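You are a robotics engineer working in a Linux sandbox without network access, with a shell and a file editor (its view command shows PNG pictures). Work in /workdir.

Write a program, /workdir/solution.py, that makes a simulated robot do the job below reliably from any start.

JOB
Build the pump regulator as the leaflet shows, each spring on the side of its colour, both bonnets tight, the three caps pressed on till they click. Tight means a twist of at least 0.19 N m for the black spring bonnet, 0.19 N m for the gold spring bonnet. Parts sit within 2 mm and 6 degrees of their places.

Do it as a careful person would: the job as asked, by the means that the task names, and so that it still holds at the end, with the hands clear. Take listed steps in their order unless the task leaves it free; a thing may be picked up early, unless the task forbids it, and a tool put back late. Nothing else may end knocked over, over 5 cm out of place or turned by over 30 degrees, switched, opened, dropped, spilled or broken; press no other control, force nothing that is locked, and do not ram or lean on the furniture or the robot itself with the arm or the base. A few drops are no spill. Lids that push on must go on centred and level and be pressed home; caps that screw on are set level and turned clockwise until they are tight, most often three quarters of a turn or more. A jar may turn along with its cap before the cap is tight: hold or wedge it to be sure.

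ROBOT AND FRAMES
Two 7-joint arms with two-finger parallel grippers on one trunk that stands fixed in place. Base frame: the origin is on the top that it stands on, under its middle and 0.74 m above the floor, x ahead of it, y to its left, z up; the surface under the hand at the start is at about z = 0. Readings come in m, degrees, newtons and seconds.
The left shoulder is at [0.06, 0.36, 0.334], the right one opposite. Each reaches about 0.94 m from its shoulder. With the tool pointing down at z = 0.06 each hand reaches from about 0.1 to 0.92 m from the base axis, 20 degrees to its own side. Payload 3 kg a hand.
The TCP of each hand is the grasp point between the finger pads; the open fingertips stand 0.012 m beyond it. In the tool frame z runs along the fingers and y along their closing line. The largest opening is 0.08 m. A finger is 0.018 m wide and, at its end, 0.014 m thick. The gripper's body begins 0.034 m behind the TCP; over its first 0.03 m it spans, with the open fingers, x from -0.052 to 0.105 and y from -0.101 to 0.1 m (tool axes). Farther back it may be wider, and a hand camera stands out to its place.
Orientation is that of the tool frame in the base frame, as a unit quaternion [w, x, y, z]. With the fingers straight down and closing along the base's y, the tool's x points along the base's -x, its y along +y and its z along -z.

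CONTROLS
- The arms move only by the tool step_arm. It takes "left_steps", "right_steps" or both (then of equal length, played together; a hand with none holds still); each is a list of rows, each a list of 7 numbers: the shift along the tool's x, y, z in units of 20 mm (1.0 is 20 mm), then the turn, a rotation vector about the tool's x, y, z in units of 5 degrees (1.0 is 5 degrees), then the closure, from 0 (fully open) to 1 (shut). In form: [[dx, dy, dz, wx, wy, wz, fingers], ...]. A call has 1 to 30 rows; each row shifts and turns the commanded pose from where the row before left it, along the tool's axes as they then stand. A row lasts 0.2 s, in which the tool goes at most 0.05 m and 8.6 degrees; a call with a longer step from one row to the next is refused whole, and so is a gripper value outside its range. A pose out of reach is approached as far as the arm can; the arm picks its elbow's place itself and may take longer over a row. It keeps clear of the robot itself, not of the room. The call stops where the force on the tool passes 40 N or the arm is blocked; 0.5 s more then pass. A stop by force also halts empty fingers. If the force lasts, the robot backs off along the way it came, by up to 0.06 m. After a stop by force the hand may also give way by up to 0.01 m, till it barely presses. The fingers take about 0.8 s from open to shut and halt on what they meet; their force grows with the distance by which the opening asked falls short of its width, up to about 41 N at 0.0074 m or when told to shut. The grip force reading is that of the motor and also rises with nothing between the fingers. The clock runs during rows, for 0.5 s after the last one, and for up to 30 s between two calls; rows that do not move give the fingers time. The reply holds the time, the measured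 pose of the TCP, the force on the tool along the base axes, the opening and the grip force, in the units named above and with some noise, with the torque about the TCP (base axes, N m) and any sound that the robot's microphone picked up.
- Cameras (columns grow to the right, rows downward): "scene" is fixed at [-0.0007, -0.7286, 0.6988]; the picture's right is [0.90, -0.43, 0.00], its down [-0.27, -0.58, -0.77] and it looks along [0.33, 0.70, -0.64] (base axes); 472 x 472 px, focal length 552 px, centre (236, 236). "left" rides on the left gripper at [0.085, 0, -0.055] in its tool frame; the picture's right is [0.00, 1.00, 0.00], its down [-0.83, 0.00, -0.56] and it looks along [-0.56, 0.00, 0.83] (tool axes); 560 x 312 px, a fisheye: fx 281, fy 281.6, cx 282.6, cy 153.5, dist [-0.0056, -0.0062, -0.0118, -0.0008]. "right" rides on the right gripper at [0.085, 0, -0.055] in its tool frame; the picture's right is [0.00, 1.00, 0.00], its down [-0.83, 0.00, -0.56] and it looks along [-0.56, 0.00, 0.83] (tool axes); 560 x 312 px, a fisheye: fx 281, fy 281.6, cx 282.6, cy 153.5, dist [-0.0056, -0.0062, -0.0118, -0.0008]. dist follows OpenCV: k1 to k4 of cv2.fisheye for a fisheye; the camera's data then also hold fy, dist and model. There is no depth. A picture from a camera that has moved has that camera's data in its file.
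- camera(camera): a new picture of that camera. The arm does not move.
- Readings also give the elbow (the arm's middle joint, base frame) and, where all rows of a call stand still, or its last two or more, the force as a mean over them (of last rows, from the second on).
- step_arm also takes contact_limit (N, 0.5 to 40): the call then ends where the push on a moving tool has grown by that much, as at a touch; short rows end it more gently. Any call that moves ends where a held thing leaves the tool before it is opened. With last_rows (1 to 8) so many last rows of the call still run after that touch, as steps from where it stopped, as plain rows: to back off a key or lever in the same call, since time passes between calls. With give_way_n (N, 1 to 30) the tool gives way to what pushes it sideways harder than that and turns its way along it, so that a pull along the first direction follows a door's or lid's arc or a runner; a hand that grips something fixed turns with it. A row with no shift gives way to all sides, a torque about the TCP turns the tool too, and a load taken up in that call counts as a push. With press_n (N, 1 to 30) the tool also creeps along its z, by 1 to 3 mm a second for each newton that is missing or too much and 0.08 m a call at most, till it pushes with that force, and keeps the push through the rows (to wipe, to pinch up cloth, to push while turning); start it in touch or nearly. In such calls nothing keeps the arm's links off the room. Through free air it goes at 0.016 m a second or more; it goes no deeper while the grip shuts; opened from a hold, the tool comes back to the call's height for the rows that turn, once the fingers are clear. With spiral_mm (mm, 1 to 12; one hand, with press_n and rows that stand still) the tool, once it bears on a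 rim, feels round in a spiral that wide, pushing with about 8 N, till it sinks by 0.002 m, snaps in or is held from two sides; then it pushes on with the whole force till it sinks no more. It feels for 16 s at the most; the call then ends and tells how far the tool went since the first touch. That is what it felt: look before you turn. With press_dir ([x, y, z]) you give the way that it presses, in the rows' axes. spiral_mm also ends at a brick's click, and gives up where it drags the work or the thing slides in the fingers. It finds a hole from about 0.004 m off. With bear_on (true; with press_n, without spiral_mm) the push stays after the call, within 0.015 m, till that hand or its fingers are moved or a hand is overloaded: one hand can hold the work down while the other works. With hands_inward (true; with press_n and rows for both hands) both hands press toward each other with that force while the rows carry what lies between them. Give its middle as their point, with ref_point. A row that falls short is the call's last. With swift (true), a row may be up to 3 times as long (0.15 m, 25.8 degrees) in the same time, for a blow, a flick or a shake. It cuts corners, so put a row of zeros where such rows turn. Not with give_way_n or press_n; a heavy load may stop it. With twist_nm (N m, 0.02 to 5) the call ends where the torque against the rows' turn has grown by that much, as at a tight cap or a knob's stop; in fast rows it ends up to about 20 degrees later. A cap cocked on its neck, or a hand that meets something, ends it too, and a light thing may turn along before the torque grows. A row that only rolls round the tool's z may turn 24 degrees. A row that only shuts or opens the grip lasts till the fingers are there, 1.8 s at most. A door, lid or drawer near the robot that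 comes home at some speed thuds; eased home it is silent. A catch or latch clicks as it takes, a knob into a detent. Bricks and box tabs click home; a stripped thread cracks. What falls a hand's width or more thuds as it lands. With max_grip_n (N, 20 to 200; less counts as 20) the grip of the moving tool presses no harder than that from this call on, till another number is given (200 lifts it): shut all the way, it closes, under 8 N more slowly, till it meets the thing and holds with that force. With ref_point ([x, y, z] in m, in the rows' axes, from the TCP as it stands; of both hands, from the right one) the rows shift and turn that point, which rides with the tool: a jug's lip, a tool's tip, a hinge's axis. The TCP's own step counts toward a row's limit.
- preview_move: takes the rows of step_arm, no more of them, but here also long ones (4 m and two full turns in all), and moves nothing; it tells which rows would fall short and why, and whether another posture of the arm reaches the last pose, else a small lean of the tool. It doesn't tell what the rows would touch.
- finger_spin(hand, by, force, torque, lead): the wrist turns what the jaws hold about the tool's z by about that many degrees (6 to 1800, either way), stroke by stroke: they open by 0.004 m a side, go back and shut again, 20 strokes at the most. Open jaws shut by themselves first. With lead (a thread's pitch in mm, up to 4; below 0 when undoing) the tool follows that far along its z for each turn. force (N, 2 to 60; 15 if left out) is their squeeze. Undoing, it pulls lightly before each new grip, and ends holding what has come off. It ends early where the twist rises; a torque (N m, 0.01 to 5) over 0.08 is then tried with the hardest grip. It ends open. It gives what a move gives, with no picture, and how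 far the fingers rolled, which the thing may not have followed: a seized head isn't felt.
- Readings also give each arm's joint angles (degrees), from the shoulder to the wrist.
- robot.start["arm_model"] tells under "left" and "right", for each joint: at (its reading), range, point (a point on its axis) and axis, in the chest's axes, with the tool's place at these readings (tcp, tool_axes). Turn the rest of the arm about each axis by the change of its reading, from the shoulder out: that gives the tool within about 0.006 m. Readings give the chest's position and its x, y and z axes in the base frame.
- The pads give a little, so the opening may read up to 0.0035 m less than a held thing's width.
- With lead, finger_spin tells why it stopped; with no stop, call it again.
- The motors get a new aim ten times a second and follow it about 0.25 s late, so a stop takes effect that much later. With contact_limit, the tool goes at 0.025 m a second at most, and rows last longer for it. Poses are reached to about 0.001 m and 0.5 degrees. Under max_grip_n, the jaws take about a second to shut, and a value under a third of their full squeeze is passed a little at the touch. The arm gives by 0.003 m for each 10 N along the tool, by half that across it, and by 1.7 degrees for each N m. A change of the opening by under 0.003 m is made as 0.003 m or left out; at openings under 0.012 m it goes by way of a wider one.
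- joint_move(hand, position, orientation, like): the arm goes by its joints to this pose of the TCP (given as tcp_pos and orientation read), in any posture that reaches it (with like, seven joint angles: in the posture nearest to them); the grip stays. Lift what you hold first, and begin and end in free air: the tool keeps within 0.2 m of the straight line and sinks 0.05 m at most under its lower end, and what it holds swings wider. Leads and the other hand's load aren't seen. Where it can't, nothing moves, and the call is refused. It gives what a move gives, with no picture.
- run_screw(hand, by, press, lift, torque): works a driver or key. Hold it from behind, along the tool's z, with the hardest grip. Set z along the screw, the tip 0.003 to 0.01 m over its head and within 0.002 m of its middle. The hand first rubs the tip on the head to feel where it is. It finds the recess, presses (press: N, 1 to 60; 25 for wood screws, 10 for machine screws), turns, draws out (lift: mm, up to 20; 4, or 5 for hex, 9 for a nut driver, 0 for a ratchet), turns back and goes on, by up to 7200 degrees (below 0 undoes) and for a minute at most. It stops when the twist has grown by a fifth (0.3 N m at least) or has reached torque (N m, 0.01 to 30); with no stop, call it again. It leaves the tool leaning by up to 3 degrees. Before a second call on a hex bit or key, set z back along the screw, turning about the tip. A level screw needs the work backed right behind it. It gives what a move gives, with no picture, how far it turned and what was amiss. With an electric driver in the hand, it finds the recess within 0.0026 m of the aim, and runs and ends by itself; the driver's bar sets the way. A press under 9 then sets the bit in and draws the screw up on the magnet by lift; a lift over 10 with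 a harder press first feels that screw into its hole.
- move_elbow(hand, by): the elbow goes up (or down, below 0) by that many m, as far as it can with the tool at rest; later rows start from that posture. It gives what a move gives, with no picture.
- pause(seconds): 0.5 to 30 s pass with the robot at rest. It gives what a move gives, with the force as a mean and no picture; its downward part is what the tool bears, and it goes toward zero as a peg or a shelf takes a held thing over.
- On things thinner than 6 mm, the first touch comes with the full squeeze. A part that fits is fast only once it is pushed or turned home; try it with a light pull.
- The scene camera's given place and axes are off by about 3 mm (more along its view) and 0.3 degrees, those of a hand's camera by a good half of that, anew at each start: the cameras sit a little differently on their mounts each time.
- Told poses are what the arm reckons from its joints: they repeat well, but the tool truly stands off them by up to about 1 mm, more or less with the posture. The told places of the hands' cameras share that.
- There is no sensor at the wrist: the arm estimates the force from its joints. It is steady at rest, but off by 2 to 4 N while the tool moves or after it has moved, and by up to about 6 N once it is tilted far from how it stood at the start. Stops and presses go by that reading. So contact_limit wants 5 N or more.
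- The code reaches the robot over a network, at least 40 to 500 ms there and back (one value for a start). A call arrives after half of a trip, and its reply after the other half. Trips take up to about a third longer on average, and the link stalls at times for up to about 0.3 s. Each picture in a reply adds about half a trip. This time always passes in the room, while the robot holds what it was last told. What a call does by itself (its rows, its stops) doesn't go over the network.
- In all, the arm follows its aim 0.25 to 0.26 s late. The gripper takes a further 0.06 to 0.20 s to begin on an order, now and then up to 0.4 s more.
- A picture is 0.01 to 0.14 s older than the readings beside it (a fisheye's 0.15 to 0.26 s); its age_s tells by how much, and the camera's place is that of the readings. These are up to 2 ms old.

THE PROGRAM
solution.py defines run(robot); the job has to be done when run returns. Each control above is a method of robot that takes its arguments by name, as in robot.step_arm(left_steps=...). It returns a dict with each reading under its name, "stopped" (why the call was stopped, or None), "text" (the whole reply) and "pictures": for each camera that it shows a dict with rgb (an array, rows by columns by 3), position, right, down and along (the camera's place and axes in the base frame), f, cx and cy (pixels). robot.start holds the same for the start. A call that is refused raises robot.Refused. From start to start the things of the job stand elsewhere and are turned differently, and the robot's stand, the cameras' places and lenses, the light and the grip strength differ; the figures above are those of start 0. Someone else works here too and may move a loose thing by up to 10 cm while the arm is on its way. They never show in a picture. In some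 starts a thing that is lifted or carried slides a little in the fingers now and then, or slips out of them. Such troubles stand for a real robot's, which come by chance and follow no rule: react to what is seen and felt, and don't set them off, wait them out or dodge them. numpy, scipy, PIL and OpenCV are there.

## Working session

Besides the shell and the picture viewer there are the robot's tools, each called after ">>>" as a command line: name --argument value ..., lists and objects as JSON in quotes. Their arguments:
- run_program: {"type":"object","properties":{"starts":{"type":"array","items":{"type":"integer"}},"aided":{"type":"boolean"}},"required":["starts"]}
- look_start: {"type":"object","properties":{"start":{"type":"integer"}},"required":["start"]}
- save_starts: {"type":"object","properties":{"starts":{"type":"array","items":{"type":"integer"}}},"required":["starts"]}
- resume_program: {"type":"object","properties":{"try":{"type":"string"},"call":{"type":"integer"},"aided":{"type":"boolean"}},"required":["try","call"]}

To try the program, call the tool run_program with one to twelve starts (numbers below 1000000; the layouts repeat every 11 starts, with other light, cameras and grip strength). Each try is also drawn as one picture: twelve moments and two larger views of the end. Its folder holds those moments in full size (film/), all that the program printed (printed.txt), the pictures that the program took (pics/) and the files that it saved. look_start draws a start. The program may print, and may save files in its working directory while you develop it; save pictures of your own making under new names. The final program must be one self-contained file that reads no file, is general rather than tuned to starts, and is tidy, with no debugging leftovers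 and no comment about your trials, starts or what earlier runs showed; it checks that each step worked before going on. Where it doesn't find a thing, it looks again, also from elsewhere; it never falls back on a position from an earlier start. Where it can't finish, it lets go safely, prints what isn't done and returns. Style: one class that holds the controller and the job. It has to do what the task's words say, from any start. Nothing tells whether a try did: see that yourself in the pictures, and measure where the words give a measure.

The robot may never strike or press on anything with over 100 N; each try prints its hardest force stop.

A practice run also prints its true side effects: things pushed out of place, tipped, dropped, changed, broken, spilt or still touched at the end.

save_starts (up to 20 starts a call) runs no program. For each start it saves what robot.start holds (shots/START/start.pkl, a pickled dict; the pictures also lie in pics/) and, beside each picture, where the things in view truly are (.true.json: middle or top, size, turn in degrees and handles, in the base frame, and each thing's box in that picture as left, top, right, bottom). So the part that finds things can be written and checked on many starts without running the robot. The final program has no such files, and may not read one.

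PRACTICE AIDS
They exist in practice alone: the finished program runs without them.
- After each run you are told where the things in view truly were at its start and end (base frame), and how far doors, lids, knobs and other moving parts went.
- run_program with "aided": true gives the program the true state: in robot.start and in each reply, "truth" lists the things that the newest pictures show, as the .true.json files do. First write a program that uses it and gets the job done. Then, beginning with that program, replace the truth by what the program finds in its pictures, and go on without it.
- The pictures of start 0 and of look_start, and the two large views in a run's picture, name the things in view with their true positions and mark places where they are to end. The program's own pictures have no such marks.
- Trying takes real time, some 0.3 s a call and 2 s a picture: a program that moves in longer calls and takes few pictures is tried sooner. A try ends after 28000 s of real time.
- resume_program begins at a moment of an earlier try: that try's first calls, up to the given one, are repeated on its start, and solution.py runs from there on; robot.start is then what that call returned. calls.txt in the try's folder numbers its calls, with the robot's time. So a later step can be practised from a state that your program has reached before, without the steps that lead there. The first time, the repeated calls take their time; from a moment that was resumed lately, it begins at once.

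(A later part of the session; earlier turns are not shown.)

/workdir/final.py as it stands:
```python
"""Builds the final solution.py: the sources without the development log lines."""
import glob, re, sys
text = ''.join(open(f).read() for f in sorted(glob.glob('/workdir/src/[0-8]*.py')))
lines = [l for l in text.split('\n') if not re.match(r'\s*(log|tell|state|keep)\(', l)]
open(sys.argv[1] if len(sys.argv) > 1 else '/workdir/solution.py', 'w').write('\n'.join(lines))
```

```bash
cd /workdir && python3 final.py /tmp/final_check.py && wc -l /tmp/final_check.py && sed -n 1,420p /tmp/final_check.py
```

```text
1828 /tmp/final_check.py
"""Builds the pump regulator with a two-armed robot."""
from collections import namedtuple
from itertools import product

import cv2
import numpy as np
from scipy.spatial.transform import Rotation

MM = 0.001
UP = np.array([0.0, 0.0, 1.0])
ORIGIN = dict(centre=np.zeros(3), yaw=0.0)
SIDE = {'left': 1, 'right': -1}

# A part is a turned shape; its rings are (from, to, radius) along the axis, in mm from the foot. 'grip' is the height
# of the grasp point over the foot, 'width' what the jaws then hold, 'lies' the slopes in degrees at which it can lie.
Part = namedtuple('Part', 'colour rings grip width lies')
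PARTS = {
    'damping jet': Part('brass', [(0, 18, 6.5)], 21, 13, [0]),
    'jet cap': Part('yellow', [(0, 8, 6.5), (8, 11, 12), (11, 23, 9)], 24.5, 18, [39, -15]),
    'pressure spool': Part('grey', [(0, 43, 6), (43, 53, 4)], 46, 12, [0]),
    'flow spool': Part('grey', [(0, 43, 7.5), (43, 53, 4)], 46, 15, [0]),
    'spring seat': Part('brass', [(0, 9, 10.5), (9, 15, 6.3)], 14, 21, [0, -42]),
    'red regulator spring': Part('red', [(0, 36, 10)], 30, 20, [0]),
    'green regulator spring': Part('green', [(0, 36, 10)], 30, 20, [0]),
    'spring guide': Part('grey', [(0, 12, 6.3), (12, 21, 10.5)], 25, 21, [21]),
    'black spring bonnet': Part('grey', [(0, 47, 16.5), (47, 73, 17.5), (73, 84, 6)], 64, 35, [1]),
    'gold spring bonnet': Part('brass', [(0, 47, 18.5), (47, 73, 19.5), (73, 84, 8)], 64, 39, [1]),
    'red tamper cap': Part('red', [(0, 18, 10.5)], 17, 21, [0]),
    'green tamper cap': Part('green', [(0, 18, 12.5)], 17, 25, [0]),
}

# The leaflet's steps: the part, its port (1 red, 0 middle, -1 green), how it is fitted, and four heights of its foot
# in mm: where it meets what it goes into, where it is surely in, how low the hand may bring it, and where it ends.
Step = namedtuple('Step', 'kind side fitting rim inside low rest')
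STEPS = [Step('damping jet', 0, 'sunk', 68, 63.5, 60, 39),
         Step('jet cap', 0, 'snapped', 68, 65, 56, 59),
         Step('pressure spool', 1, 'sunk', 78, 51, 47, 35),
         Step('flow spool', -1, 'sunk', 78, 51, 47, 35),
         Step('spring seat', 1, 'laid', 88, 82.5, 75, 78),
         Step('spring seat', -1, 'laid', 88, 82.5, 75, 78),
         Step('red regulator spring', 1, 'laid', 93, 90.2, 84, 87),
         Step('green regulator spring', -1, 'laid', 93, 90.2, 84, 87),
         Step('spring guide', 1, 'laid', 123, 116.5, 108, 111),
         Step('spring guide', -1, 'laid', 123, 116.5, 108, 111),
         Step('black spring bonnet', 1, 'screwed', 132, 81, 70, 67),
         Step('gold spring bonnet', -1, 'screwed', 132, 81, 70, 67),
         Step('red tamper cap', 1, 'snapped', 151, 144.5, 136, 139),
         Step('green tamper cap', -1, 'snapped', 151, 144.5, 136, 139)]
# How far, in mm, the parts that have to be made fast stand over their places before that.
STANDOFF = {'snapped': 2, 'screwed': 6}
# Where, in mm along the tool's x and y, a part is tried in its opening: with a feeling spiral, or by touch alone.
WIDE_AIMS = [(0, 0), (2, 0), (-2, 0)]
FINE_AIMS = [(0, 0), (-1.3, 0), (1.3, 0), (0, 0), (0, 1.2), (0, -1.2), (-2.6, 0), (2.6, 0),
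             (-1.5, 1.2), (-1.5, -1.2), (1.5, 1.2), (1.5, -1.2)]
# The twist, in N m, to which the bonnets are run down; their pitch in mm; the least turn, in degrees, that seats one.
TWIST, PITCH, LEAST_TURN = 0.3, 1.5, 900
# The pushes, in N, that are tried on a cap while it is in the grip, and then with the fingertips on its top.
GRIP_PUSHES, TIP_PUSHES = (16, 23), (23, 30)

# Stations of the left hand (x, y, z, yaw); the right one mirrors them. It looks at the bench from those of SURVEY.
READY, PARKED = (0.44, 0.44, 0.36, 0), (0.15, 0.83, 0.38, 45)
SURVEY = [(0.39, 0.42, 0.27, 0), (0.33, 0.24, 0.21, 70), (0.36, 0.12, 0.27, 0), (0.27, 0.13, 0.21, -90),
          (0.27, 0.13, 0.21, -160), (0.34, 0.12, 0.27, -175), (0.4, 0.42, 0.27, -175), (0.38, 0.4, 0.21, -90)]
# Where each hand looks at the body from: the port, the height and the yaw.
CLOSE_UPS = [(0, 0.135, -175), (0, 0.135, -90), (1, 0.15, 0), (-1, 0.15, 0)]

# The hand as prisms, in mm in the tool frame: half the width along y, and the outline in x and z.
HAND = [(103, [(-21, -34), (21, -34), (32, -95), (32, -112), (-32, -112), (-32, -95)]),
        (19, [(-28, -43), (-53, -43), (-53, -83), (-28, -83)]),
        (8, [(28, -86), (76, -65), (80, -74), (30, -97)]),
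        (18, [(95, -48), (110, -70), (90, -84), (75, -62)]),
        (46, [(-46, -112), (46, -112), (46, -200), (-46, -200)])]
# The tilts of the tool, in degrees, that are weighed for taking a part, and for one that is held.
GRASP_TILTS = (0, 10, -10, 18, -18, 26, -26, 33, -33, 39, -41, -50, -56, -62)
TILTS = np.arange(-80, 80.1, 0.25)
# How the tool may lean toward the foot of a lying part, and roll about that part, in degrees.
SIDE_LEANS, SIDE_ROLLS = (50, 45, 39, 33, 27, 20, 10, 0, -10, -20, -32), (0, 8, -8, 15, -15, 22, -22)
# How far, in m, the pads may stand off the middle of a part that lies in a corner.
SKEW_SHIFTS = (0, 0.004, -0.004, 0.007, -0.007, 0.01, -0.01, 0.013, -0.013)
# The place of a hand's camera in the tool frame.
EYE = np.array([0.085, 0.0, -0.055])

# The part of the bench that is searched, in x and y.
BENCH = ((-0.04, 0.66), (-0.55, 0.64))
# The height map of the bench: its corner, its cell and its size in cells.
MAP_CORNER, MAP_CELL, MAP_SHAPE = np.array([-0.25, -0.95]), 0.002, (600, 950)
# The margins, in m, by which the room round the hand is rated.
MARGINS = (0.002, 0.004, 0.007, 0.011, 0.016)

# Colours as (red - green, green - blue) over brightness, in a picture balanced on the bench's own colour.
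COLOURS = {'grey': (-0.075, -0.245), 'brass': (0.17, 0.34), 'yellow': (0.01, 0.72), 'red': (1.1, -0.13),
           'green': (-0.87, 0.43), 'blue': (-0.32, -0.93)}
# From how strong a tint on a pixel counts as showing a colour; blue is told from grey by its strength.
FAINTEST = {'grey': 0.078, 'brass': 0.19, 'yellow': 0.22, 'red': 0.22, 'green': 0.22}
# Fisheye pictures are redrawn as those of a pinhole camera with this size and focal length.
VIEW_SIZE, VIEW_FOCUS = np.array([800, 400]), 300.0


class Assembler:
    """The controller of both arms and the job."""

    class Failed(Exception):
        """A step could not be done."""

    class Upset(Exception):
        """Something is not as it was thought to be, so the step begins again."""

    def __init__(self, robot):
        self.robot = robot
        self.now = robot.start
        self.closure = {hand: 0.0 for hand in SIDE}
        self.chain = {hand: self.read_chain(hand) for hand in SIDE}
        self.own = self.height_map(self.own_pieces())
        self.own_maps = [self.swollen(self.own, 2 * margin) for margin in MARGINS]
        self.cameras = {hand: dict(offset=np.zeros(3), turn=np.eye(3)) for hand in SIDE}
        self.bench = None
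        self.things = []
        self.carriers = []
        self.body = None
        self.leaflet = None
        self.held = None
        self.active = None
        self.doubts = []
        self.doubted = []
        self.misjudged = []
        self.blocked = []
        self.unfit = []
        self.stale = False
        self.clicked = False
        self.turned = 0.0

    # ---------------------------------------------------------------- geometry

    @staticmethod
    def unit(v):
        return v / np.linalg.norm(v, axis=-1, keepdims=True)

    @staticmethod
    def heading(angle):
        return np.array([np.cos(np.radians(angle)), np.sin(np.radians(angle)), 0.0])

    @staticmethod
    def bearing(v):
        return np.degrees(np.arctan2(v[..., 1], v[..., 0]))

    @staticmethod
    def slope(rise):
        """The angle over the level of a direction, given by its upward part."""
        return np.degrees(np.arcsin(np.clip(rise, -1, 1)))

    @staticmethod
    def wrap(angle, middle=0.0):
        return (angle - middle + 180) % 360 - 180 + middle

    @staticmethod
    def frame(yaw, tilt=0.0, roll=0.0):
        """Tool axes: leaning by tilt toward the heading yaw, and rolled about that heading."""
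        angles = np.stack(np.broadcast_arrays(yaw, roll, 180.0 - np.asarray(tilt)), -1)
        return Rotation.from_euler('ZXY', angles, degrees=True).as_matrix()

    def angles(self, axes):
        yaw, roll, pitch = Rotation.from_matrix(axes).as_euler('ZXY', degrees=True).T
        return yaw, self.wrap(180 - pitch), roll

    def across(self, axis):
        """Two directions at right angles to an axis."""
        u = self.unit(np.cross(axis, UP if abs(axis[2]) < 0.7 else [1.0, 0.0, 0.0]))
        return u, np.cross(axis, u)

    def circle(self, centre, axis, radius, count=24):
        u, v = self.across(axis)
        turn = np.arange(count)[:, None] * 2 * np.pi / count
        return centre + radius * (np.cos(turn) * u + np.sin(turn) * v)

    def hulls(self, thing, count=24):
        """The two rims of each cylinder that a part is made of, without what is sunk in a hole."""
        foot, axis, sunk = thing['foot'], thing['axis'], thing.get('sunk', 0)
        rim = self.circle(np.zeros(3), axis, MM, count)
        return [np.vstack([foot + axis * z * MM + radius * rim for z in (max(low, sunk), high)])
                for low, high, radius in PARTS[thing['kind']].rings if high > sunk]

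    @staticmethod
    def length(kind):
        return PARTS[kind].rings[-1][1] * MM

    @staticmethod
    def balance(kind):
        """The height of a part's centre of mass over its foot."""
        low, high, radius = np.transpose(PARTS[kind].rings)
        return np.average((low + high) / 2, weights=(high - low) * radius ** 2) * MM

    def safe_slant(self, kind):
        """By how many degrees a part may lean when it is let go, and still come to stand."""
        return min(17.5, 0.7 * np.degrees(np.arctan(PARTS[kind].rings[0][2] * MM / self.balance(kind))))

    def middle(self, thing):
        return thing['foot'] + thing['axis'] * self.length(thing['kind']) / 2

    def block(self, place, x, y, z):
        """The corners of a box, given by its spans in mm about a place (centre and yaw)."""
        ahead, left = self.heading(place['yaw']), self.heading(place['yaw'] + 90)
        return np.array([place['centre'] + (a * ahead + b * left + c * UP) * MM for a in x for b in y for c in z])

    def port(self, side):
        """The foot of the body's red (1), middle (0) or green (-1) bore."""
        return self.body['centre'] + self.heading(self.body['yaw'] + 90) * side * 48 * MM

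    # ---------------------------------------------------------------- kinematics

    def read_chain(self, hand):
        model, chest = self.robot.start['arm_model'][hand], np.array(self.robot.start['chest position'])
        return dict(zero=np.radians(model['at']), limits=np.radians(np.add(model['range'], [4, -4])),
                    points=np.array(model['point']) + chest, axes=self.unit(np.array(model['axis'])),
                    tcp=np.array(model['tcp']) + chest,
                    tool=Rotation.from_matrix(np.array(model['tool_axes']).T).as_matrix())

    def shoulder(self, hand):
        return self.chain[hand]['points'][0] * [1, 1, 0]

    def forward(self, hand, joints):
        """For rows of joint angles: the tool's pose and a point and the direction of each joint's axis."""
        chain = self.chain[hand]
        turn, shift = np.tile(np.eye(3), (len(joints), 1, 1)), np.zeros((len(joints), 3))
        points, axes = [], []
        for j in range(7):
            points.append(turn @ chain['points'][j] + shift)
            axes.append(turn @ chain['axes'][j])
            step = np.outer(joints[:, j] - chain['zero'][j], chain['axes'][j])
            turn = turn @ Rotation.from_rotvec(step).as_matrix()
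            shift = points[-1] - turn @ chain['points'][j]
        return turn @ chain['tcp'] + shift, turn @ chain['tool'], np.stack(points, 1), np.stack(axes, 1)

    def inverse(self, hand, places, frames):
        """Elbow-up joint angles for tool poses, and by how many degrees they keep off their limits."""
        limits, side = self.chain[hand]['limits'], SIDE[hand]
        azimuth = self.bearing(places - self.shoulder(hand))
        roll = self.wrap(side * (self.bearing(frames[:, :, 1]) - 90 - azimuth), -45)
        joints = np.tile([0.0, 10, 0, 135, 0, 35, 0], (len(places), 1))
        joints[:, 0], joints[:, 6] = -side * azimuth, roll
        joints = np.radians(joints)
        for _ in range(40):
            tcp, tool, points, axes = self.forward(hand, joints)
            twist = Rotation.from_matrix(frames @ tool.transpose(0, 2, 1)).as_rotvec()
            error = np.hstack([places - tcp, 0.3 * twist])
            slopes = np.concatenate([np.cross(axes, tcp[:, None] - points), 0.3 * axes], 2)
            gram = slopes.transpose(0, 2, 1) @ slopes + 2e-4 * np.eye(6)
            step = (slopes @ np.linalg.solve(gram, error[..., None]))[..., 0]
            step *= np.minimum(1, 0.3 / (np.abs(step).max(1, keepdims=True) + 1e-9))
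            joints = np.clip(joints + step, limits[:, 0] + 0.02, limits[:, 1] - 0.02)
        slack = np.degrees(np.minimum(joints - limits[:, 0], limits[:, 1] - joints).min(1))
        return joints, np.where(np.linalg.norm(error, axis=1) < 0.002, slack, -1.0)

    # ---------------------------------------------------------------- room to move

    @staticmethod
    def cells(points):
        index = np.round((points[..., :2] - MAP_CORNER) / MAP_CELL).astype(np.int32)
        return np.clip(index, 0, np.array(MAP_SHAPE) - 1)

    def at_points(self, heights, points):
        index = self.cells(points)
        return heights[index[..., 0], index[..., 1]]

    def column(self, centre, radius, top):
        return np.vstack([self.circle(centre + z * UP, UP, radius) for z in (0, top)])

    def posts(self):
        return np.array([np.zeros(3), *(self.shoulder(hand) for hand in SIDE)])

    def own_pieces(self):
        """Convex pieces of the robot's post and of the feet of its arms."""
        pieces = [self.block(ORIGIN, (-120, 73), (-26, 26), (89, 108)), self.column(np.zeros(3), 0.05, 0.05),
                  self.column(np.zeros(3), 0.04, 0.09), self.column(np.array([-0.012, 0, 0]), 0.027, 0.45)]
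        for hand in SIDE:
            foot = self.shoulder(hand)
            pieces += [self.block(dict(centre=foot, yaw=0.0), (-160, 0), (-97, 97), (0, 90)),
                       self.column(foot, 0.076, 0.14), self.column(foot, 0.06, 0.3)]
        return pieces

    def fixed_pieces(self):
        """Convex pieces of the carriers and of the regulator's body."""
        pieces = [self.block(carrier, (-75, 75), (-20, 20), (0, 18)) for carrier in self.carriers]
        if self.body:
            pieces += [self.column(bolt, 0.007, 0.018) for bolt in self.block(self.body, (-35, 35), (-101, 101), (0,))]
            pieces += [self.block(self.body, (-45, 45), (-111, 111), (0, 10)),
                       self.block(self.body, (-28, 28), (-78, 78), (0, 68)),
                       self.column(self.port(1), 0.013, 0.078), self.column(self.port(-1), 0.013, 0.078)]
        return pieces

    def height_map(self, pieces):
        heights = np.zeros(MAP_SHAPE, np.float32)
        for piece in sorted(pieces, key=lambda corners: corners[:, 2].max()):
            outline = cv2.convexHull(np.ascontiguousarray(self.cells(piece)[:, ::-1]))
            cv2.fillConvexPoly(heights, outline, float(piece[:, 2].max()))
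        return heights

    def relief(self, skip=None):
        """The height map of all that is known to stand on the bench, but for one part."""
        pieces = self.fixed_pieces()
        for thing in self.things:
            if thing is not skip:
                pieces += self.hulls(thing)
        if self.leaflet:
            pieces += [self.block(self.leaflet, (x, 200), (-213, 213), (0, min(270, (x + 6) * 1.45)))
                       for x in range(-2, 196, 4)]
        return self.height_map(pieces)

    @staticmethod
    def swollen(heights, margin):
        """A height map with all things grown by a margin; the bare bench stays as it is."""
        size = 2 * int(round(margin / MAP_CELL)) + 1
        wide = cv2.dilate(heights, cv2.getStructuringElement(cv2.MORPH_ELLIPSE, (size, size)))
        return np.where(wide > 0, wide + margin, 0)

    @staticmethod
    def hand_points(opening):
        """Points on the hand's faces, in the tool frame."""
        half = opening / MM / 2
        prisms = [(-width, width, outline, 11) for width, outline in HAND]
        for sign in (1, -1):
            prisms += [(sign * half, sign * (half + 14), [(-9, 12), (9, 12), (9, -9), (-9, -9)], 7),
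                       (sign * (half + 12), sign * (half + 27), [(-10, -20), (10, -20), (10, -34), (-10, -34)], 10)]
        points = []
        for left, right, outline, pitch in prisms:
            corners = np.array(outline, float)
            rim = np.vstack([np.linspace(a, b, int(np.linalg.norm(b - a) / pitch) + 1, endpoint=False)
                             for a, b in zip(corners, np.roll(corners, -1, 0))])
            points += [np.insert(rim, 1, y, 1) for y in np.linspace(left, right, int(abs(right - left) / pitch) + 2)]
            points += [np.insert((rim[::2] + corners.mean(0)) / 2, 1, y, 1) for y in (left, right)]
        return np.vstack(points) * MM

    def load_points(self, hand):
        """Points on a hand and on what it holds, in the tool frame."""
        points = self.hand_points(max(self.opening(hand), 0.08 * (1 - self.closure[hand])))
        return np.vstack([points, *(self.hulls(self.held) if self.held else [])])

    def arm_centres(self, hand, joints):
        """Points along the middle of the wrist and forearm, for rows of joint angles."""
        tcp, tool, points, axes = self.forward(hand, joints)
        elbow, wrist, pin = points[:, 3], points[:, 5], axes[:, 5]
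        centres = [tcp - 0.207 * tool[:, :, 2], wrist + 0.06 * pin, wrist - 0.06 * pin]
        return np.stack(centres + [wrist + share * (elbow - wrist) for share in (0.25, 0.5, 0.75)], 1)

    def arm_points(self, hand, joints):
        """Points on the underside of the wrist and forearm, for rows of joint angles."""
        ball = np.vstack([self.circle(-UP * np.sin(dip), UP, np.cos(dip), 14) for dip in (0, 0.5, 0.9, 1.3)])
        return (self.arm_centres(hand, joints)[:, :, None] + 0.062 * ball).reshape(len(joints), -1, 3)

    def strain(self, hand, joints):
        """What it costs that the arm crowds the robot's posts or the other shoulder, or stretches its wrist."""
        links = self.arm_points(hand, joints)
        crowding = (self.at_points(self.own, links) > links[..., 2]).mean(1)
        other = self.block(dict(centre=self.shoulder(hand) * [1, -1, 0], yaw=0.0), (-60, 0, 60), (0,), (270, 334))
        gap = np.linalg.norm(self.arm_centres(hand, joints)[:, :, None] - other, axis=-1).min((1, 2))
        return 30 * crowding + 100 * np.maximum(0.19 - gap, 0) + np.clip(16 - np.degrees(joints[:, 5]), 0, 30) / 6

    def depth_in(self, heights, points):
        """By how much each set of points has to rise to be clear of a height map."""
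        return (self.at_points(heights, points) - points[..., 2]).max(-1)

    def clearance(self, maps, points):
        """The widest of the margins that each set of points keeps."""
        return np.max([np.where(self.depth_in(heights, points) < 0, margin, 0)
                       for margin, heights in zip(MARGINS, maps)], 0)

    def hidden(self, thing, places, frames):
        """For poses of the tool, whether the robot or a fixture hides some of a part from the hand's camera."""
        start = self.middle(thing) * [1, 1, 0] + (thing['foot'][2] + thing.get('sunk', 0) * MM) * UP
        sights = np.linspace(start, places + frames @ EYE, 20, axis=-2)[..., 2:, :]
        return self.depth_in(np.maximum(self.height_map(self.fixed_pieces()), self.own), sights) > 0

    def way_out(self, places, frames):
        """The way out of a grasp: straight up, but aslant where the tool leans far over to get close to the robot."""
        close = np.linalg.norm((places[..., None, :] - self.posts())[..., :2], axis=-1).min(-1, keepdims=True) < 0.135
        return UP - (close & (frames[..., 2:, 0] > 0.5)) * frames[..., 2] * [1.2, 1.2, 0]

    # ---------------------------------------------------------------- motion

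    def pose(self, hand):
        w, x, y, z = self.now[hand + '_orientation']
        return np.array(self.now[hand + '_tcp_pos']), Rotation.from_quat([x, y, z, w]).as_matrix()

    def opening(self, hand):
        return self.now[hand + '_grip_width']

    def force(self, hand):
        return np.array(self.now[hand + '_contact_force'])

    def rows(self, hand, poses, step, turn=8.0):
        """Rows that lead from the present pose through the given ones."""
        place, axes = self.pose(hand)
        rows = []
        for goal, goal_axes in poses:
            spin = Rotation.from_matrix(axes.T @ goal_axes).as_rotvec()
            count = max(1, int(np.ceil(max(np.linalg.norm(goal - place) / step,
                                           np.degrees(np.linalg.norm(spin)) / turn))))
            for k in range(count):
                tool = axes @ Rotation.from_rotvec(spin * k / count).as_matrix()
                shift = tool.T @ (goal - place) / count / 0.02
                rows.append([*shift.tolist(), *(np.degrees(spin) / count / 5).tolist(), self.closure[hand]])
            place, axes = goal, goal_axes
        return rows

    def still(self, hand, count=1):
        return [[0.0] * 6 + [self.closure[hand]]] * count

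    def note(self, reply):
        """Takes in the readings of a call; raises Upset if the held part has left the fingers."""
        self.now = reply
        self.clicked |= any(sound in str(reply.get('heard')) for sound in ('snap', 'click'))
        if self.held and 'left the tool' in str(reply['stopped']):
            self.now = dict(self.robot.pause(seconds=1.5), stopped=reply['stopped'])
        if self.held and self.opening(self.active) < 0.003:
            self.held = None
            self.doubts.append(self.pose(self.active)[0])
            raise self.Upset('the part has slipped out')

    def play(self, hand, rows, **options):
        """Runs rows; returns why they ended early, or None."""
        for first in range(0, len(rows), 30):
```

```bash
cd /workdir && sed -n 420,800p /tmp/final_check.py
```

```text
        for first in range(0, len(rows), 30):
            self.note(self.robot.step_arm(**{hand + '_steps': rows[first:first + 30]}, **options))
            reason = self.now['stopped'] or next((key for key in self.now if 'out of reach' in key), None)
            if reason:
                return reason
        return None

    def move(self, hand, place, axes=None, step=0.02, **options):
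        axes = self.pose(hand)[1] if axes is None else axes
        return self.play(hand, self.rows(hand, [(place, axes)], step), **options)

    def settle(self, hand, place, axes, within=0.6 * MM):
        """Takes out what the arm lags behind a pose in free air."""
        for _ in range(2):
            at, tool = self.pose(hand)
            askew = np.degrees(Rotation.from_matrix(tool.T @ axes).magnitude())
            if np.linalg.norm(at - place) < within and askew < 0.6:
                break
            self.move(hand, place, axes, 0.01)

    def set_jaws(self, hand, opening, **options):
        self.closure[hand] = float(np.clip(1 - opening / 0.08, 0, 1))
        self.play(hand, self.still(hand), **options)

    def route(self, hand, goal, goal_axes):
        """Poses that swing the tool about its shoulder to a goal, no higher than the bench's things ask."""
        start, axes = self.pose(hand)
        yaw, tilt, roll = np.transpose([self.angles(axes), self.angles(goal_axes)])
        base, side = self.shoulder(hand), SIDE[hand]
        reach = [np.linalg.norm((p - base)[:2]) for p in (start, goal)]
        azimuth = np.array([self.bearing(p - base) for p in (start, goal)])
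        wrist = self.wrap(side * (yaw - azimuth), np.array([self.now[hand + '_joint angles'][6], -45]))
        count = int(min(22, max(np.linalg.norm(goal - start) / 0.045, np.ptp(wrist) / 16,
                                np.ptp(azimuth) / 8, np.ptp(tilt) / 8))) + 1
        share = np.linspace(0, 1, 3 * count + 1)
        swing, radius, wrist, tilt, roll, level = (np.interp(share, (0, 1), ends) for ends in
                                                   (azimuth, reach, wrist, tilt, roll, (start[2], goal[2])))
        if count > 4:
            radius = np.maximum(radius, np.interp(share, (0, 0.2, 0.8, 1), (reach[0], 0.31, 0.31, reach[1])))
        places = base + radius[:, None] * np.array([self.heading(a) for a in swing])
        frames = self.frame(swing + side * wrist, tilt, roll)
        wide = self.swollen(self.relief(), 0.016)
        cloud = places[:, None] + self.load_points(hand) @ frames.transpose(0, 2, 1)
        need = np.maximum(level, self.depth_in(np.maximum(wide, np.minimum(self.own_maps[-1], 0.15)), cloud) + 0.008)
        need = np.max([np.pad(need, 3, 'edge')[k:k + len(need)] for k in range(7)], 0)
        places[:, 2] = np.minimum(np.maximum.accumulate(need), np.maximum.accumulate(need[::-1])[::-1])
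        places, frames = places[::3], frames[::3]
        joints, _ = self.inverse(hand, places, frames)
        places[:, 2] += max(0.0, self.depth_in(wide, self.arm_points(hand, joints)).max())
        return list(zip(places, frames)) + [(goal, goal_axes)]

    def reachable(self, hand, poses):
        try:
            reply = self.robot.preview_move(**{hand + '_steps': self.rows(hand, poses, 9.0, 179.0)})
        except self.robot.Refused:
            return False
        return not any('fall short' in key for key in reply)

    def travel(self, hand, goal, axes):
        """Takes the tool to a pose in free air."""
        poses = self.route(hand, goal, axes)
        stop = self.play(hand, self.rows(hand, poses, 0.03 if self.held else 0.045))
        miss = np.linalg.norm(self.pose(hand)[0] - goal)
        return stop is None and miss < 0.012

    def lift(self, hand, goal, step=0.01):
        """Raises the tool to a place; if the robot itself is in the way, it steps aside first."""
        for _ in range(2):
            stop = self.move(hand, goal, step=step)
            at, tool = self.pose(hand)
            if at[2] > goal[2] - 0.01 or 'force' in str(stop):
                return
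        room, cloud = self.swollen(self.relief(), 0.002), at + self.load_points(hand) @ tool.T
        for size, turn, rise in product((0.05, 0.1), (0, 45, -45, 90, -90, 135, -135, 180), (0.02, 0.0)):
            way = np.linspace(0.1, 1, 19)[:, None, None] * (size * self.heading(turn) + rise * UP)
            aside = at + way[-1, 0]
            poses = [(aside, tool), (aside * [1, 1, 0] + max(goal[2], aside[2]) * UP, tool)]
            if self.depth_in(room, cloud + way).max() < 0 and self.reachable(hand, poses):
                self.play(hand, self.rows(hand, poses, step))
                return

    def swing(self, hand, x, y, z, yaw):
        """Goes by the joints to a pose high over the hand's own side, and arrives with the elbow up."""
        place, axes = np.array([x, SIDE[hand] * y, z]), self.frame(SIDE[hand] * yaw)
        joints = np.degrees(self.inverse(hand, place[None], axes[None])[0][0])
        try:
            self.note(self.robot.joint_move(hand=hand, position=place.tolist(), like=joints.tolist(),
                                            orientation=np.roll(Rotation.from_matrix(axes).as_quat(), 1).tolist()))
        except self.robot.Refused:
            self.travel(hand, place, axes)

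    def retire(self, hand, station=READY):
        """Takes a hand up and out of the work, straight up and leaning if its wrist is caught, and on to a station."""
        at, tool = self.pose(hand)
        hinge = self.heading(self.bearing(at - self.shoulder(hand)) - 90)
        goals = [(np.array(READY[:3]) * [1, SIDE[hand], 1], self.frame(0.0))]
        goals += [(at * [1, 1, 0] + 0.42 * UP, Rotation.from_rotvec(lean * hinge, degrees=True).as_matrix() @ tool)
                  for lean in (0, 20, -20, 40, -40)]
        for goal in goals:
            if self.reachable(hand, self.route(hand, *goal)) and self.travel(hand, *goal):
                break
        else:
            self.lift(hand, self.pose(hand)[0] * [1, 1, 0] + 0.42 * UP, 0.02)
        if self.pose(hand)[0][2] < 0.32:
            self.rear(hand)
        if self.pose(hand)[0][2] < 0.32:
            raise self.Failed(f'the {hand} arm finds no way out')
        self.swing(hand, *station)

    def rear(self, hand):
        """Turns the whole arm up about its shoulder, which asks nothing of a wrist that is at its end."""
        (at, tool), pivot = self.pose(hand), self.chain[hand]['points'][1]
        room, shares = self.swollen(self.relief(), 0.004), np.linspace(0, 1, 13)[1:, None]
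        rise = (10 - self.slope(self.unit(at - pivot)[2])) * self.heading(self.bearing(at - pivot) - 90)
        for veer in (0, 25, -25, 50, -50):
            turns = (Rotation.from_rotvec(shares * veer * SIDE[hand] * UP, degrees=True)
                     * Rotation.from_rotvec(shares * rise, degrees=True)).as_matrix()
            places, frames = pivot + turns @ (at - pivot), turns @ tool
            cloud = places[:, None] + self.load_points(hand) @ frames.transpose(0, 2, 1)
            if self.depth_in(room, cloud).max() < 0 and self.reachable(hand, list(zip(places, frames))):
                self.play(hand, self.rows(hand, zip(places, frames), 0.03))
                return

    def use(self, hand):
        """Parks the other hand and brings this one out; straightens its arm if that is cramped."""
        if self.active != hand:
            if self.active:
                self.retire(self.active, PARKED)
            self.active = hand
            self.body = self.cameras[hand].get('body', self.body)
            self.swing(hand, *READY)
        elif self.cramped(hand, 40):
            self.retire(hand)

    def elbow_aside(self, hand):
        return abs(self.now[hand + '_joint angles'][2])

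    def cramped(self, hand, aside):
        """Tells whether an empty arm's elbow has drifted aside by so many degrees, or its wrist has flipped over."""
        return not self.held and (self.elbow_aside(hand) > aside or abs(self.now[hand + '_joint angles'][4]) > 145)

    def either_hand(self):
        """Both hands, with what it costs to change over to one."""
        return {hand: 0.5 * (hand != self.active) for hand in SIDE}

    def hands_for(self, step):
        """The hands that can bring a step's part right down into its port."""
        place = self.port(step.side) + (step.low + PARTS[step.kind].grip) * MM * UP
        return [hand for hand in SIDE if (hand, step) not in self.unfit
                and self.inverse(hand, place[None], self.frame([0.0]))[1][0] > 0] or list(SIDE)

    # ---------------------------------------------------------------- grasps

    def stance(self, thing):
        rise = thing['axis'][2]
        return 'upright' if rise > 0.95 else 'inverted' if rise < -0.95 else 'lying'

    @staticmethod
    def tip_reach(lean):
        """How far the corner of a leaning finger stands beyond the grasp point."""
        return (12 * np.cos(np.radians(lean)) + 9 * np.sin(np.radians(abs(lean)))) * MM

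    def grasp_options(self, thing):
        """Ways to take a part: (cost, grasp point, (yaw, tilt, roll), jaw opening); dearer if it is then hidden."""
        lying = self.stance(thing) == 'lying'
        options = self.side_grasps(thing) + self.end_grasps(thing) if lying else self.top_grasps(thing)
        options += self.skew_grasps(thing) if self.stance(thing) != 'upright' else []
        _, points, angles, _ = (np.array(column) for column in zip(*options))
        hidden = self.hidden(thing, points + 0.06 * UP, self.frame(*angles.T))
        return [(cost + 3 * blind, *rest) for blind, (cost, *rest) in zip(hidden, options)]

    def tips_height(self, thing, tilt):
        """How high over the bench the fingertips take a standing part, the hand clear of the bench; or None."""
        part = PARTS[thing['kind']]
        if self.stance(thing) == 'inverted':
            low, high, _ = max(part.rings, key=lambda ring: ring[2])
            return thing['foot'][2] - min(high - 1.5, low + 16) * MM
        lowest = (self.hand_points(0.04) @ self.frame(0.0, tilt)[2]).min() + self.tip_reach(tilt)
        least = max(part.grip - 12, (0.002 - lowest - thing['foot'][2]) / MM)
        for tips in np.arange(least, part.rings[-1][1], 0.5):
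            if max((radius, high) for _, high, radius in part.rings if high > tips - 1)[1] >= tips + 4:
                return thing['foot'][2] + tips * MM
        return None

    def top_grasps(self, thing):
        """Grasps of a standing part; one that stands on its head is taken aslant, so that it can be laid down."""
        widest, options = 2 * MM * max(ring[2] for ring in PARTS[thing['kind']].rings), []
        tilts = {33: 0, 27: 2, -48: 0, -42: 2, 0: 12}
        if self.stance(thing) == 'upright':
            tilts = {tilt: 4 * bool(tilt) + abs(tilt) / 12 for tilt in GRASP_TILTS}
        for tilt, cost in tilts.items():
            tips = self.tips_height(thing, tilt)
            for yaw, shift in product(range(0, 360, 10), (0, 0.004, -0.004)) if tips else ():
                point = thing['foot'] * [1, 1, 0] + (tips + self.tip_reach(tilt)) * UP
                point += (shift + 0.003 * (tilt < -45)) * self.heading(yaw)
                options += [(cost + extra + 300 * abs(shift), point, (yaw, tilt, 0), widest + gap)
                            for gap, extra in ((0.016, 0.0), (0.008, 0.7))]
        return options

    def side_grasps(self, thing):
        """Grasps across a lying part; those that let it be stood up cost least, then those that let it be raised."""
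        part, length, axis, options = PARTS[thing['kind']], self.length(thing['kind']), thing['axis'], []
        widest, hull = 2 * MM * max(ring[2] for ring in part.rings), np.vstack(self.hulls(thing, 12))
        best = max(0.017, min(part.grip * MM - 0.004, length * 0.68)) if axis[2] > -0.5 else length * 0.65
        stations = {best: 0.0, **({length * 0.5: 1.5, length * 0.3: 3.0} if length > 0.03 else {length + 0.003: 1.5})}
        slopes = [90 - share * (self.safe_slant(thing['kind']) - 1) for share in (0, 0.5, 1)]
        slopes = np.radians(slopes + [slope for slope in part.lies if slope > self.slope(axis[2]) + 10])[:, None]
        for gap, extra in ((0.024, 0.0), (0.012, 0.7)):
            points = self.hand_points(widest + gap)
            fingers = points[points[:, 2] > -0.01]
            for sign, roll, lean in product((1, -1), SIDE_ROLLS, SIDE_LEANS):
                angles = (self.bearing(-sign * axis), sign * lean, roll)
                axes, back = self.frame(*angles), self.frame(angles[0], 0, roll)[:, 2]
                ups = np.sin(slopes) * axis + np.cos(slopes) * self.unit(axis * (axes[:, 2] @ axis) - axes[:, 2])
                lowest = (points @ (ups @ axes).T).min(0)
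                for station, cost in stations.items():
                    point = thing['foot'] + axis * station
                    rise = max(0.0, 0.002 - (point[2] + (fingers @ axes[2]).min())) / -back[2]
                    point = point - rise * back
                    fits = ((hull - point) @ axes[:, 2]).min() > -0.032 and point[2] + (points @ axes[2]).min() > 0
                    if fits and rise < self.tip_reach(lean) - 0.0035:
                        rests = lowest - ((hull - point) @ ups.T).min(0) > 0.002
                        if rests[:3].any() and lean > 15:
                            cost += 1.2 * rests.argmax() + abs(lean - 40) / 15
                        else:
                            cost += (6 if rests[3:].any() else 10) + abs(lean - 20) / 20
                        options.append((cost + extra + abs(roll) / 8, point, angles, widest + gap))
        return options

    def end_grasps(self, thing):
        """Grasps from end to end of a lying part, good for carrying it elsewhere."""
        rings = PARTS[thing['kind']].rings
        span, tips = rings[-1][1] * MM, 0.002
        if span > 0.074:
            span, tips = rings[-1][0] * MM, self.middle(thing)[2] + (rings[-1][2] + 1.5) * MM
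        centre = (thing['foot'] + thing['axis'] * span / 2) * [1, 1, 0]
        return [(13 + abs(tilt) / 10, centre + UP * (tips + self.tip_reach(tilt)),
                 (self.bearing(thing['axis']) + turn, tilt, 0), min(0.08, span + 0.014))
                for turn in (90, -90) for tilt in (0, 10, -10, 20, -20, -30)]

    def skew_grasps(self, thing):
        """Grasps from any side of a fallen part, also by the pads' edges, good only for getting it out of a corner."""
        hull, middle, points = np.vstack(self.hulls(thing, 12)), self.middle(thing), self.hand_points(0.04)
        pad = np.array([0.009, 0.012]) + 0.3 * MM * max(ring[2] for ring in PARTS[thing['kind']].rings)
        options = []
        for tilt, yaw in product(GRASP_TILTS, range(0, 360, 10)):
            axes, reach = self.frame(yaw, tilt), self.tip_reach(tilt)
            lowest = max(hull[:, 2].min() + reach, -(points @ axes[2]).min(), middle[2] + reach - 0.012) + 0.002
            span = 0.004 * np.ceil(np.ptp(hull @ axes[:, 1]) / 0.004)
            levels = np.arange(lowest, middle[2] + reach - 0.001, 0.003) if span < 0.07 else ()
            for level, shift in product(levels, SKEW_SHIFTS):
                point = middle * [1, 1, 0] + level * UP + shift * self.heading(yaw)
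                between = np.all(np.abs((middle - point) @ axes)[::2] < pad)
                if between and ((hull - point) @ axes[:, 2]).min() > -0.032:
                    cost = 18 + abs(tilt) / 10 + 400 * (abs(shift) + level - lowest)
                    options.append((cost, point, (yaw, tilt, 0), span + 0.008))
        return options

    def rank(self, options, heights, hands):
        """Yields (cost, hand, option) for those that are free and in reach, the best first; hands come with a cost."""
        maps = [self.swollen(heights, margin) for margin in MARGINS]
        options, waiting = sorted(options, key=lambda option: option[0]), []
        for first in range(0, len(options), 300):
            waiting = sorted(waiting + self.rate(options[first:first + 300], maps, hands), key=lambda entry: entry[0])
            bound = options[first + 300][0] + 4 if first + 300 < len(options) else np.inf
            while waiting and waiting[0][0] <= bound:
                yield waiting.pop(0)

    def rate(self, options, maps, hands):
        """Adds to the options' costs what comes of little room, joints near their ends and a strained arm."""
        places = np.array([option[1] for option in options])
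        frames = self.frame(*np.transpose([option[2] for option in options]))
        openings = np.array([option[3] for option in options])
        ways = self.way_out(places, frames)
        room, own_room = np.zeros((2, len(options)))
        for opening in set(openings):
            chosen = openings == opening
            cloud = places[chosen, None] + self.hand_points(opening) @ frames[chosen].transpose(0, 2, 1)
            room[chosen] = self.clearance(maps, cloud)
            under_plate = np.clip(0.085 - cloud[..., 2:], 0, 0.022) * (np.abs(cloud[..., 1:2]) < 0.036)
            own_room[chosen] = self.clearance(self.own_maps, cloud + under_plate * (ways[chosen, None] - UP))
        free, rated = np.flatnonzero((room > 0) & (own_room > 0)), []
        for hand in hands if len(free) else ():
            joints, slack = self.inverse(hand, places[free], frames[free])
            slack = np.minimum(slack, self.inverse(hand, (places + 0.06 * ways)[free], frames[free])[1])
            arm_room = self.clearance(maps, self.arm_points(hand, joints))
            for k, spare, arm, extra in zip(free, slack, arm_room, self.strain(hand, joints) + hands[hand]):
                if spare > 0 and arm > 0.005:
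                    cost = options[k][0] + 0.016 / room[k] + 0.016 / arm + 0.016 / own_room[k]
                    rated.append((cost + 12 / (min(spare, 30) + 2) + extra, hand, options[k]))
        return rated

    def choose(self, options, heights, hands, hover=0.06, suits=None, again=True):
        """The best option that suits and that the robot confirms, as (hand, point, axes, opening); or None."""
        refused, asked = list(self.blocked), 0
        for _, hand, (_, point, angles, opening) in self.rank(options, heights, hands):
            if any(hand == h and np.abs(self.wrap(np.subtract(angles, a))).max() < span
                   and np.linalg.norm(point - p) < 0.02 for h, p, a, span in refused):
                continue
            axes = self.frame(*angles)
            if not suits or suits(point, axes):
                self.use(hand)
                above = point + hover * self.way_out(point, axes)
                if self.reachable(hand, self.route(hand, above, axes) + [(point, axes)]):
                    return hand, point, axes, opening
                asked += 1
            refused.append((hand, point, angles, 5))
            if asked > 50:
                break
        if asked and again:
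            self.retire(self.active)
            return self.choose(options, heights, hands, hover, suits, False)
        return None

    def slopes_held(self):
        """The slope of the held part's axis at each of the TILTS of the tool."""
        return self.slope(self.frame(0.0, TILTS)[:, 2] @ self.held['axis'])

    def resting_tilt(self, hand):
        """The tilt at which the hand sets its part down as nearly upright as it can, and the tool's height then."""
        kind, ups = self.held['kind'], self.frame(0.0, TILTS)[:, 2]
        heights = -(np.vstack(self.hulls(self.held)) @ ups.T).min(0)
        possible = heights + (self.hand_points(self.opening(hand)) @ ups.T).min(0) > 0.0012
        for slope in (90, *PARTS[kind].lies):
            askew = np.where(possible, np.abs(self.slopes_held() - slope), 999)
            if askew.min() <= (self.safe_slant(kind) if slope == 90 else 8):
                break
        best = np.argmin(askew + 0.01 * np.abs(TILTS))
        return TILTS[best], heights[best]

    def resting_options(self, hand):
        """Ways to set the held part down on a free spot."""
        tilt, height = self.resting_tilt(hand)
        here, middle = self.pose(hand)[0], self.middle(self.held)
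        free = self.swollen(np.maximum(self.relief(), self.own), 0.045)
        wanted = [thing['foot'] for thing in self.loose() if thing['kind'] == self.steps_left()[0].kind]
        spots = []
        for spot in self.grid((0.14, 0.55), (-0.49, 0.5), 0.035).reshape(-1, 3):
            apart = min(np.linalg.norm(spot - self.port(side)) for side in (1, 0, -1))
            reach = np.linalg.norm(spot - self.shoulder(hand))
            if self.at_points(free, spot) == 0 and apart > 0.125 and reach > 0.33:
                cost = 8 * np.linalg.norm((spot - here)[:2]) + 5 * apart + 25 * max(0.0, reach - 0.6)
                spots.append((cost + 4 * any(np.linalg.norm(spot - foot) < 0.15 for foot in wanted), spot))
        options = []
        for cost, spot in sorted(spots, key=lambda entry: entry[0])[:60]:
            for yaw in range(0, 360, 30):
                point = spot - self.frame(yaw, tilt) @ middle * [1, 1, 0] + height * UP
                options.append((cost, point, (yaw, tilt, 0), min(0.08, self.opening(hand) + 0.016)))
        return options

    def handy(self, thing, maps):
        """Tells whether a part would lie open to one of its best grasps, for a hand that can fit it."""
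        hands = self.hands_for(next(step for step in self.steps_left() if step.kind == thing['kind']))
        options = sorted(self.grasp_options(thing), key=lambda option: -option[0])
        best = {round(option[2][0] / 90) % 4: option for option in options if option[0] < options[-1][0] + 2}
        return any(cost < option[0] + 6
                   for cost, _, option in self.rate(list(best.values()), maps, dict.fromkeys(hands, 0)))

    # ---------------------------------------------------------------- pictures

    def look(self, hand):
        self.note(self.robot.pause(seconds=0.5))
        reply = self.robot.camera(camera=hand)
        return self.view(hand, reply['pictures'][hand])

    @staticmethod
    def lens_map(picture):
        """For each pixel of a view, where it lies in the fisheye picture."""
        lens = np.array([[picture['f'], 0, picture['cx']], [0, picture['fy'], picture['cy']], [0, 0, 1]])
        ideal = np.array([[VIEW_FOCUS, 0, VIEW_SIZE[0] / 2], [0, VIEW_FOCUS, VIEW_SIZE[1] / 2], [0, 0, 1]])
        return cv2.fisheye.initUndistortRectifyMap(lens, np.array(picture['dist'], float), np.eye(3), ideal,
                                                   tuple(VIEW_SIZE.tolist()), cv2.CV_32FC1)

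    def view(self, hand, picture):
        """A picture made ready for use: straightened, balanced and sorted by colour."""
        camera = self.cameras[hand]
        if 'lens' not in camera:
            camera['lens'] = self.lens_map(picture)
        rgb = cv2.remap(np.asarray(picture['rgb'], np.uint8), *camera['lens'], cv2.INTER_CUBIC)
        framed = cv2.remap(np.ones(picture['rgb'].shape[:2], np.uint8), *camera['lens'], cv2.INTER_NEAREST)
        at, tool = self.pose(hand)
```

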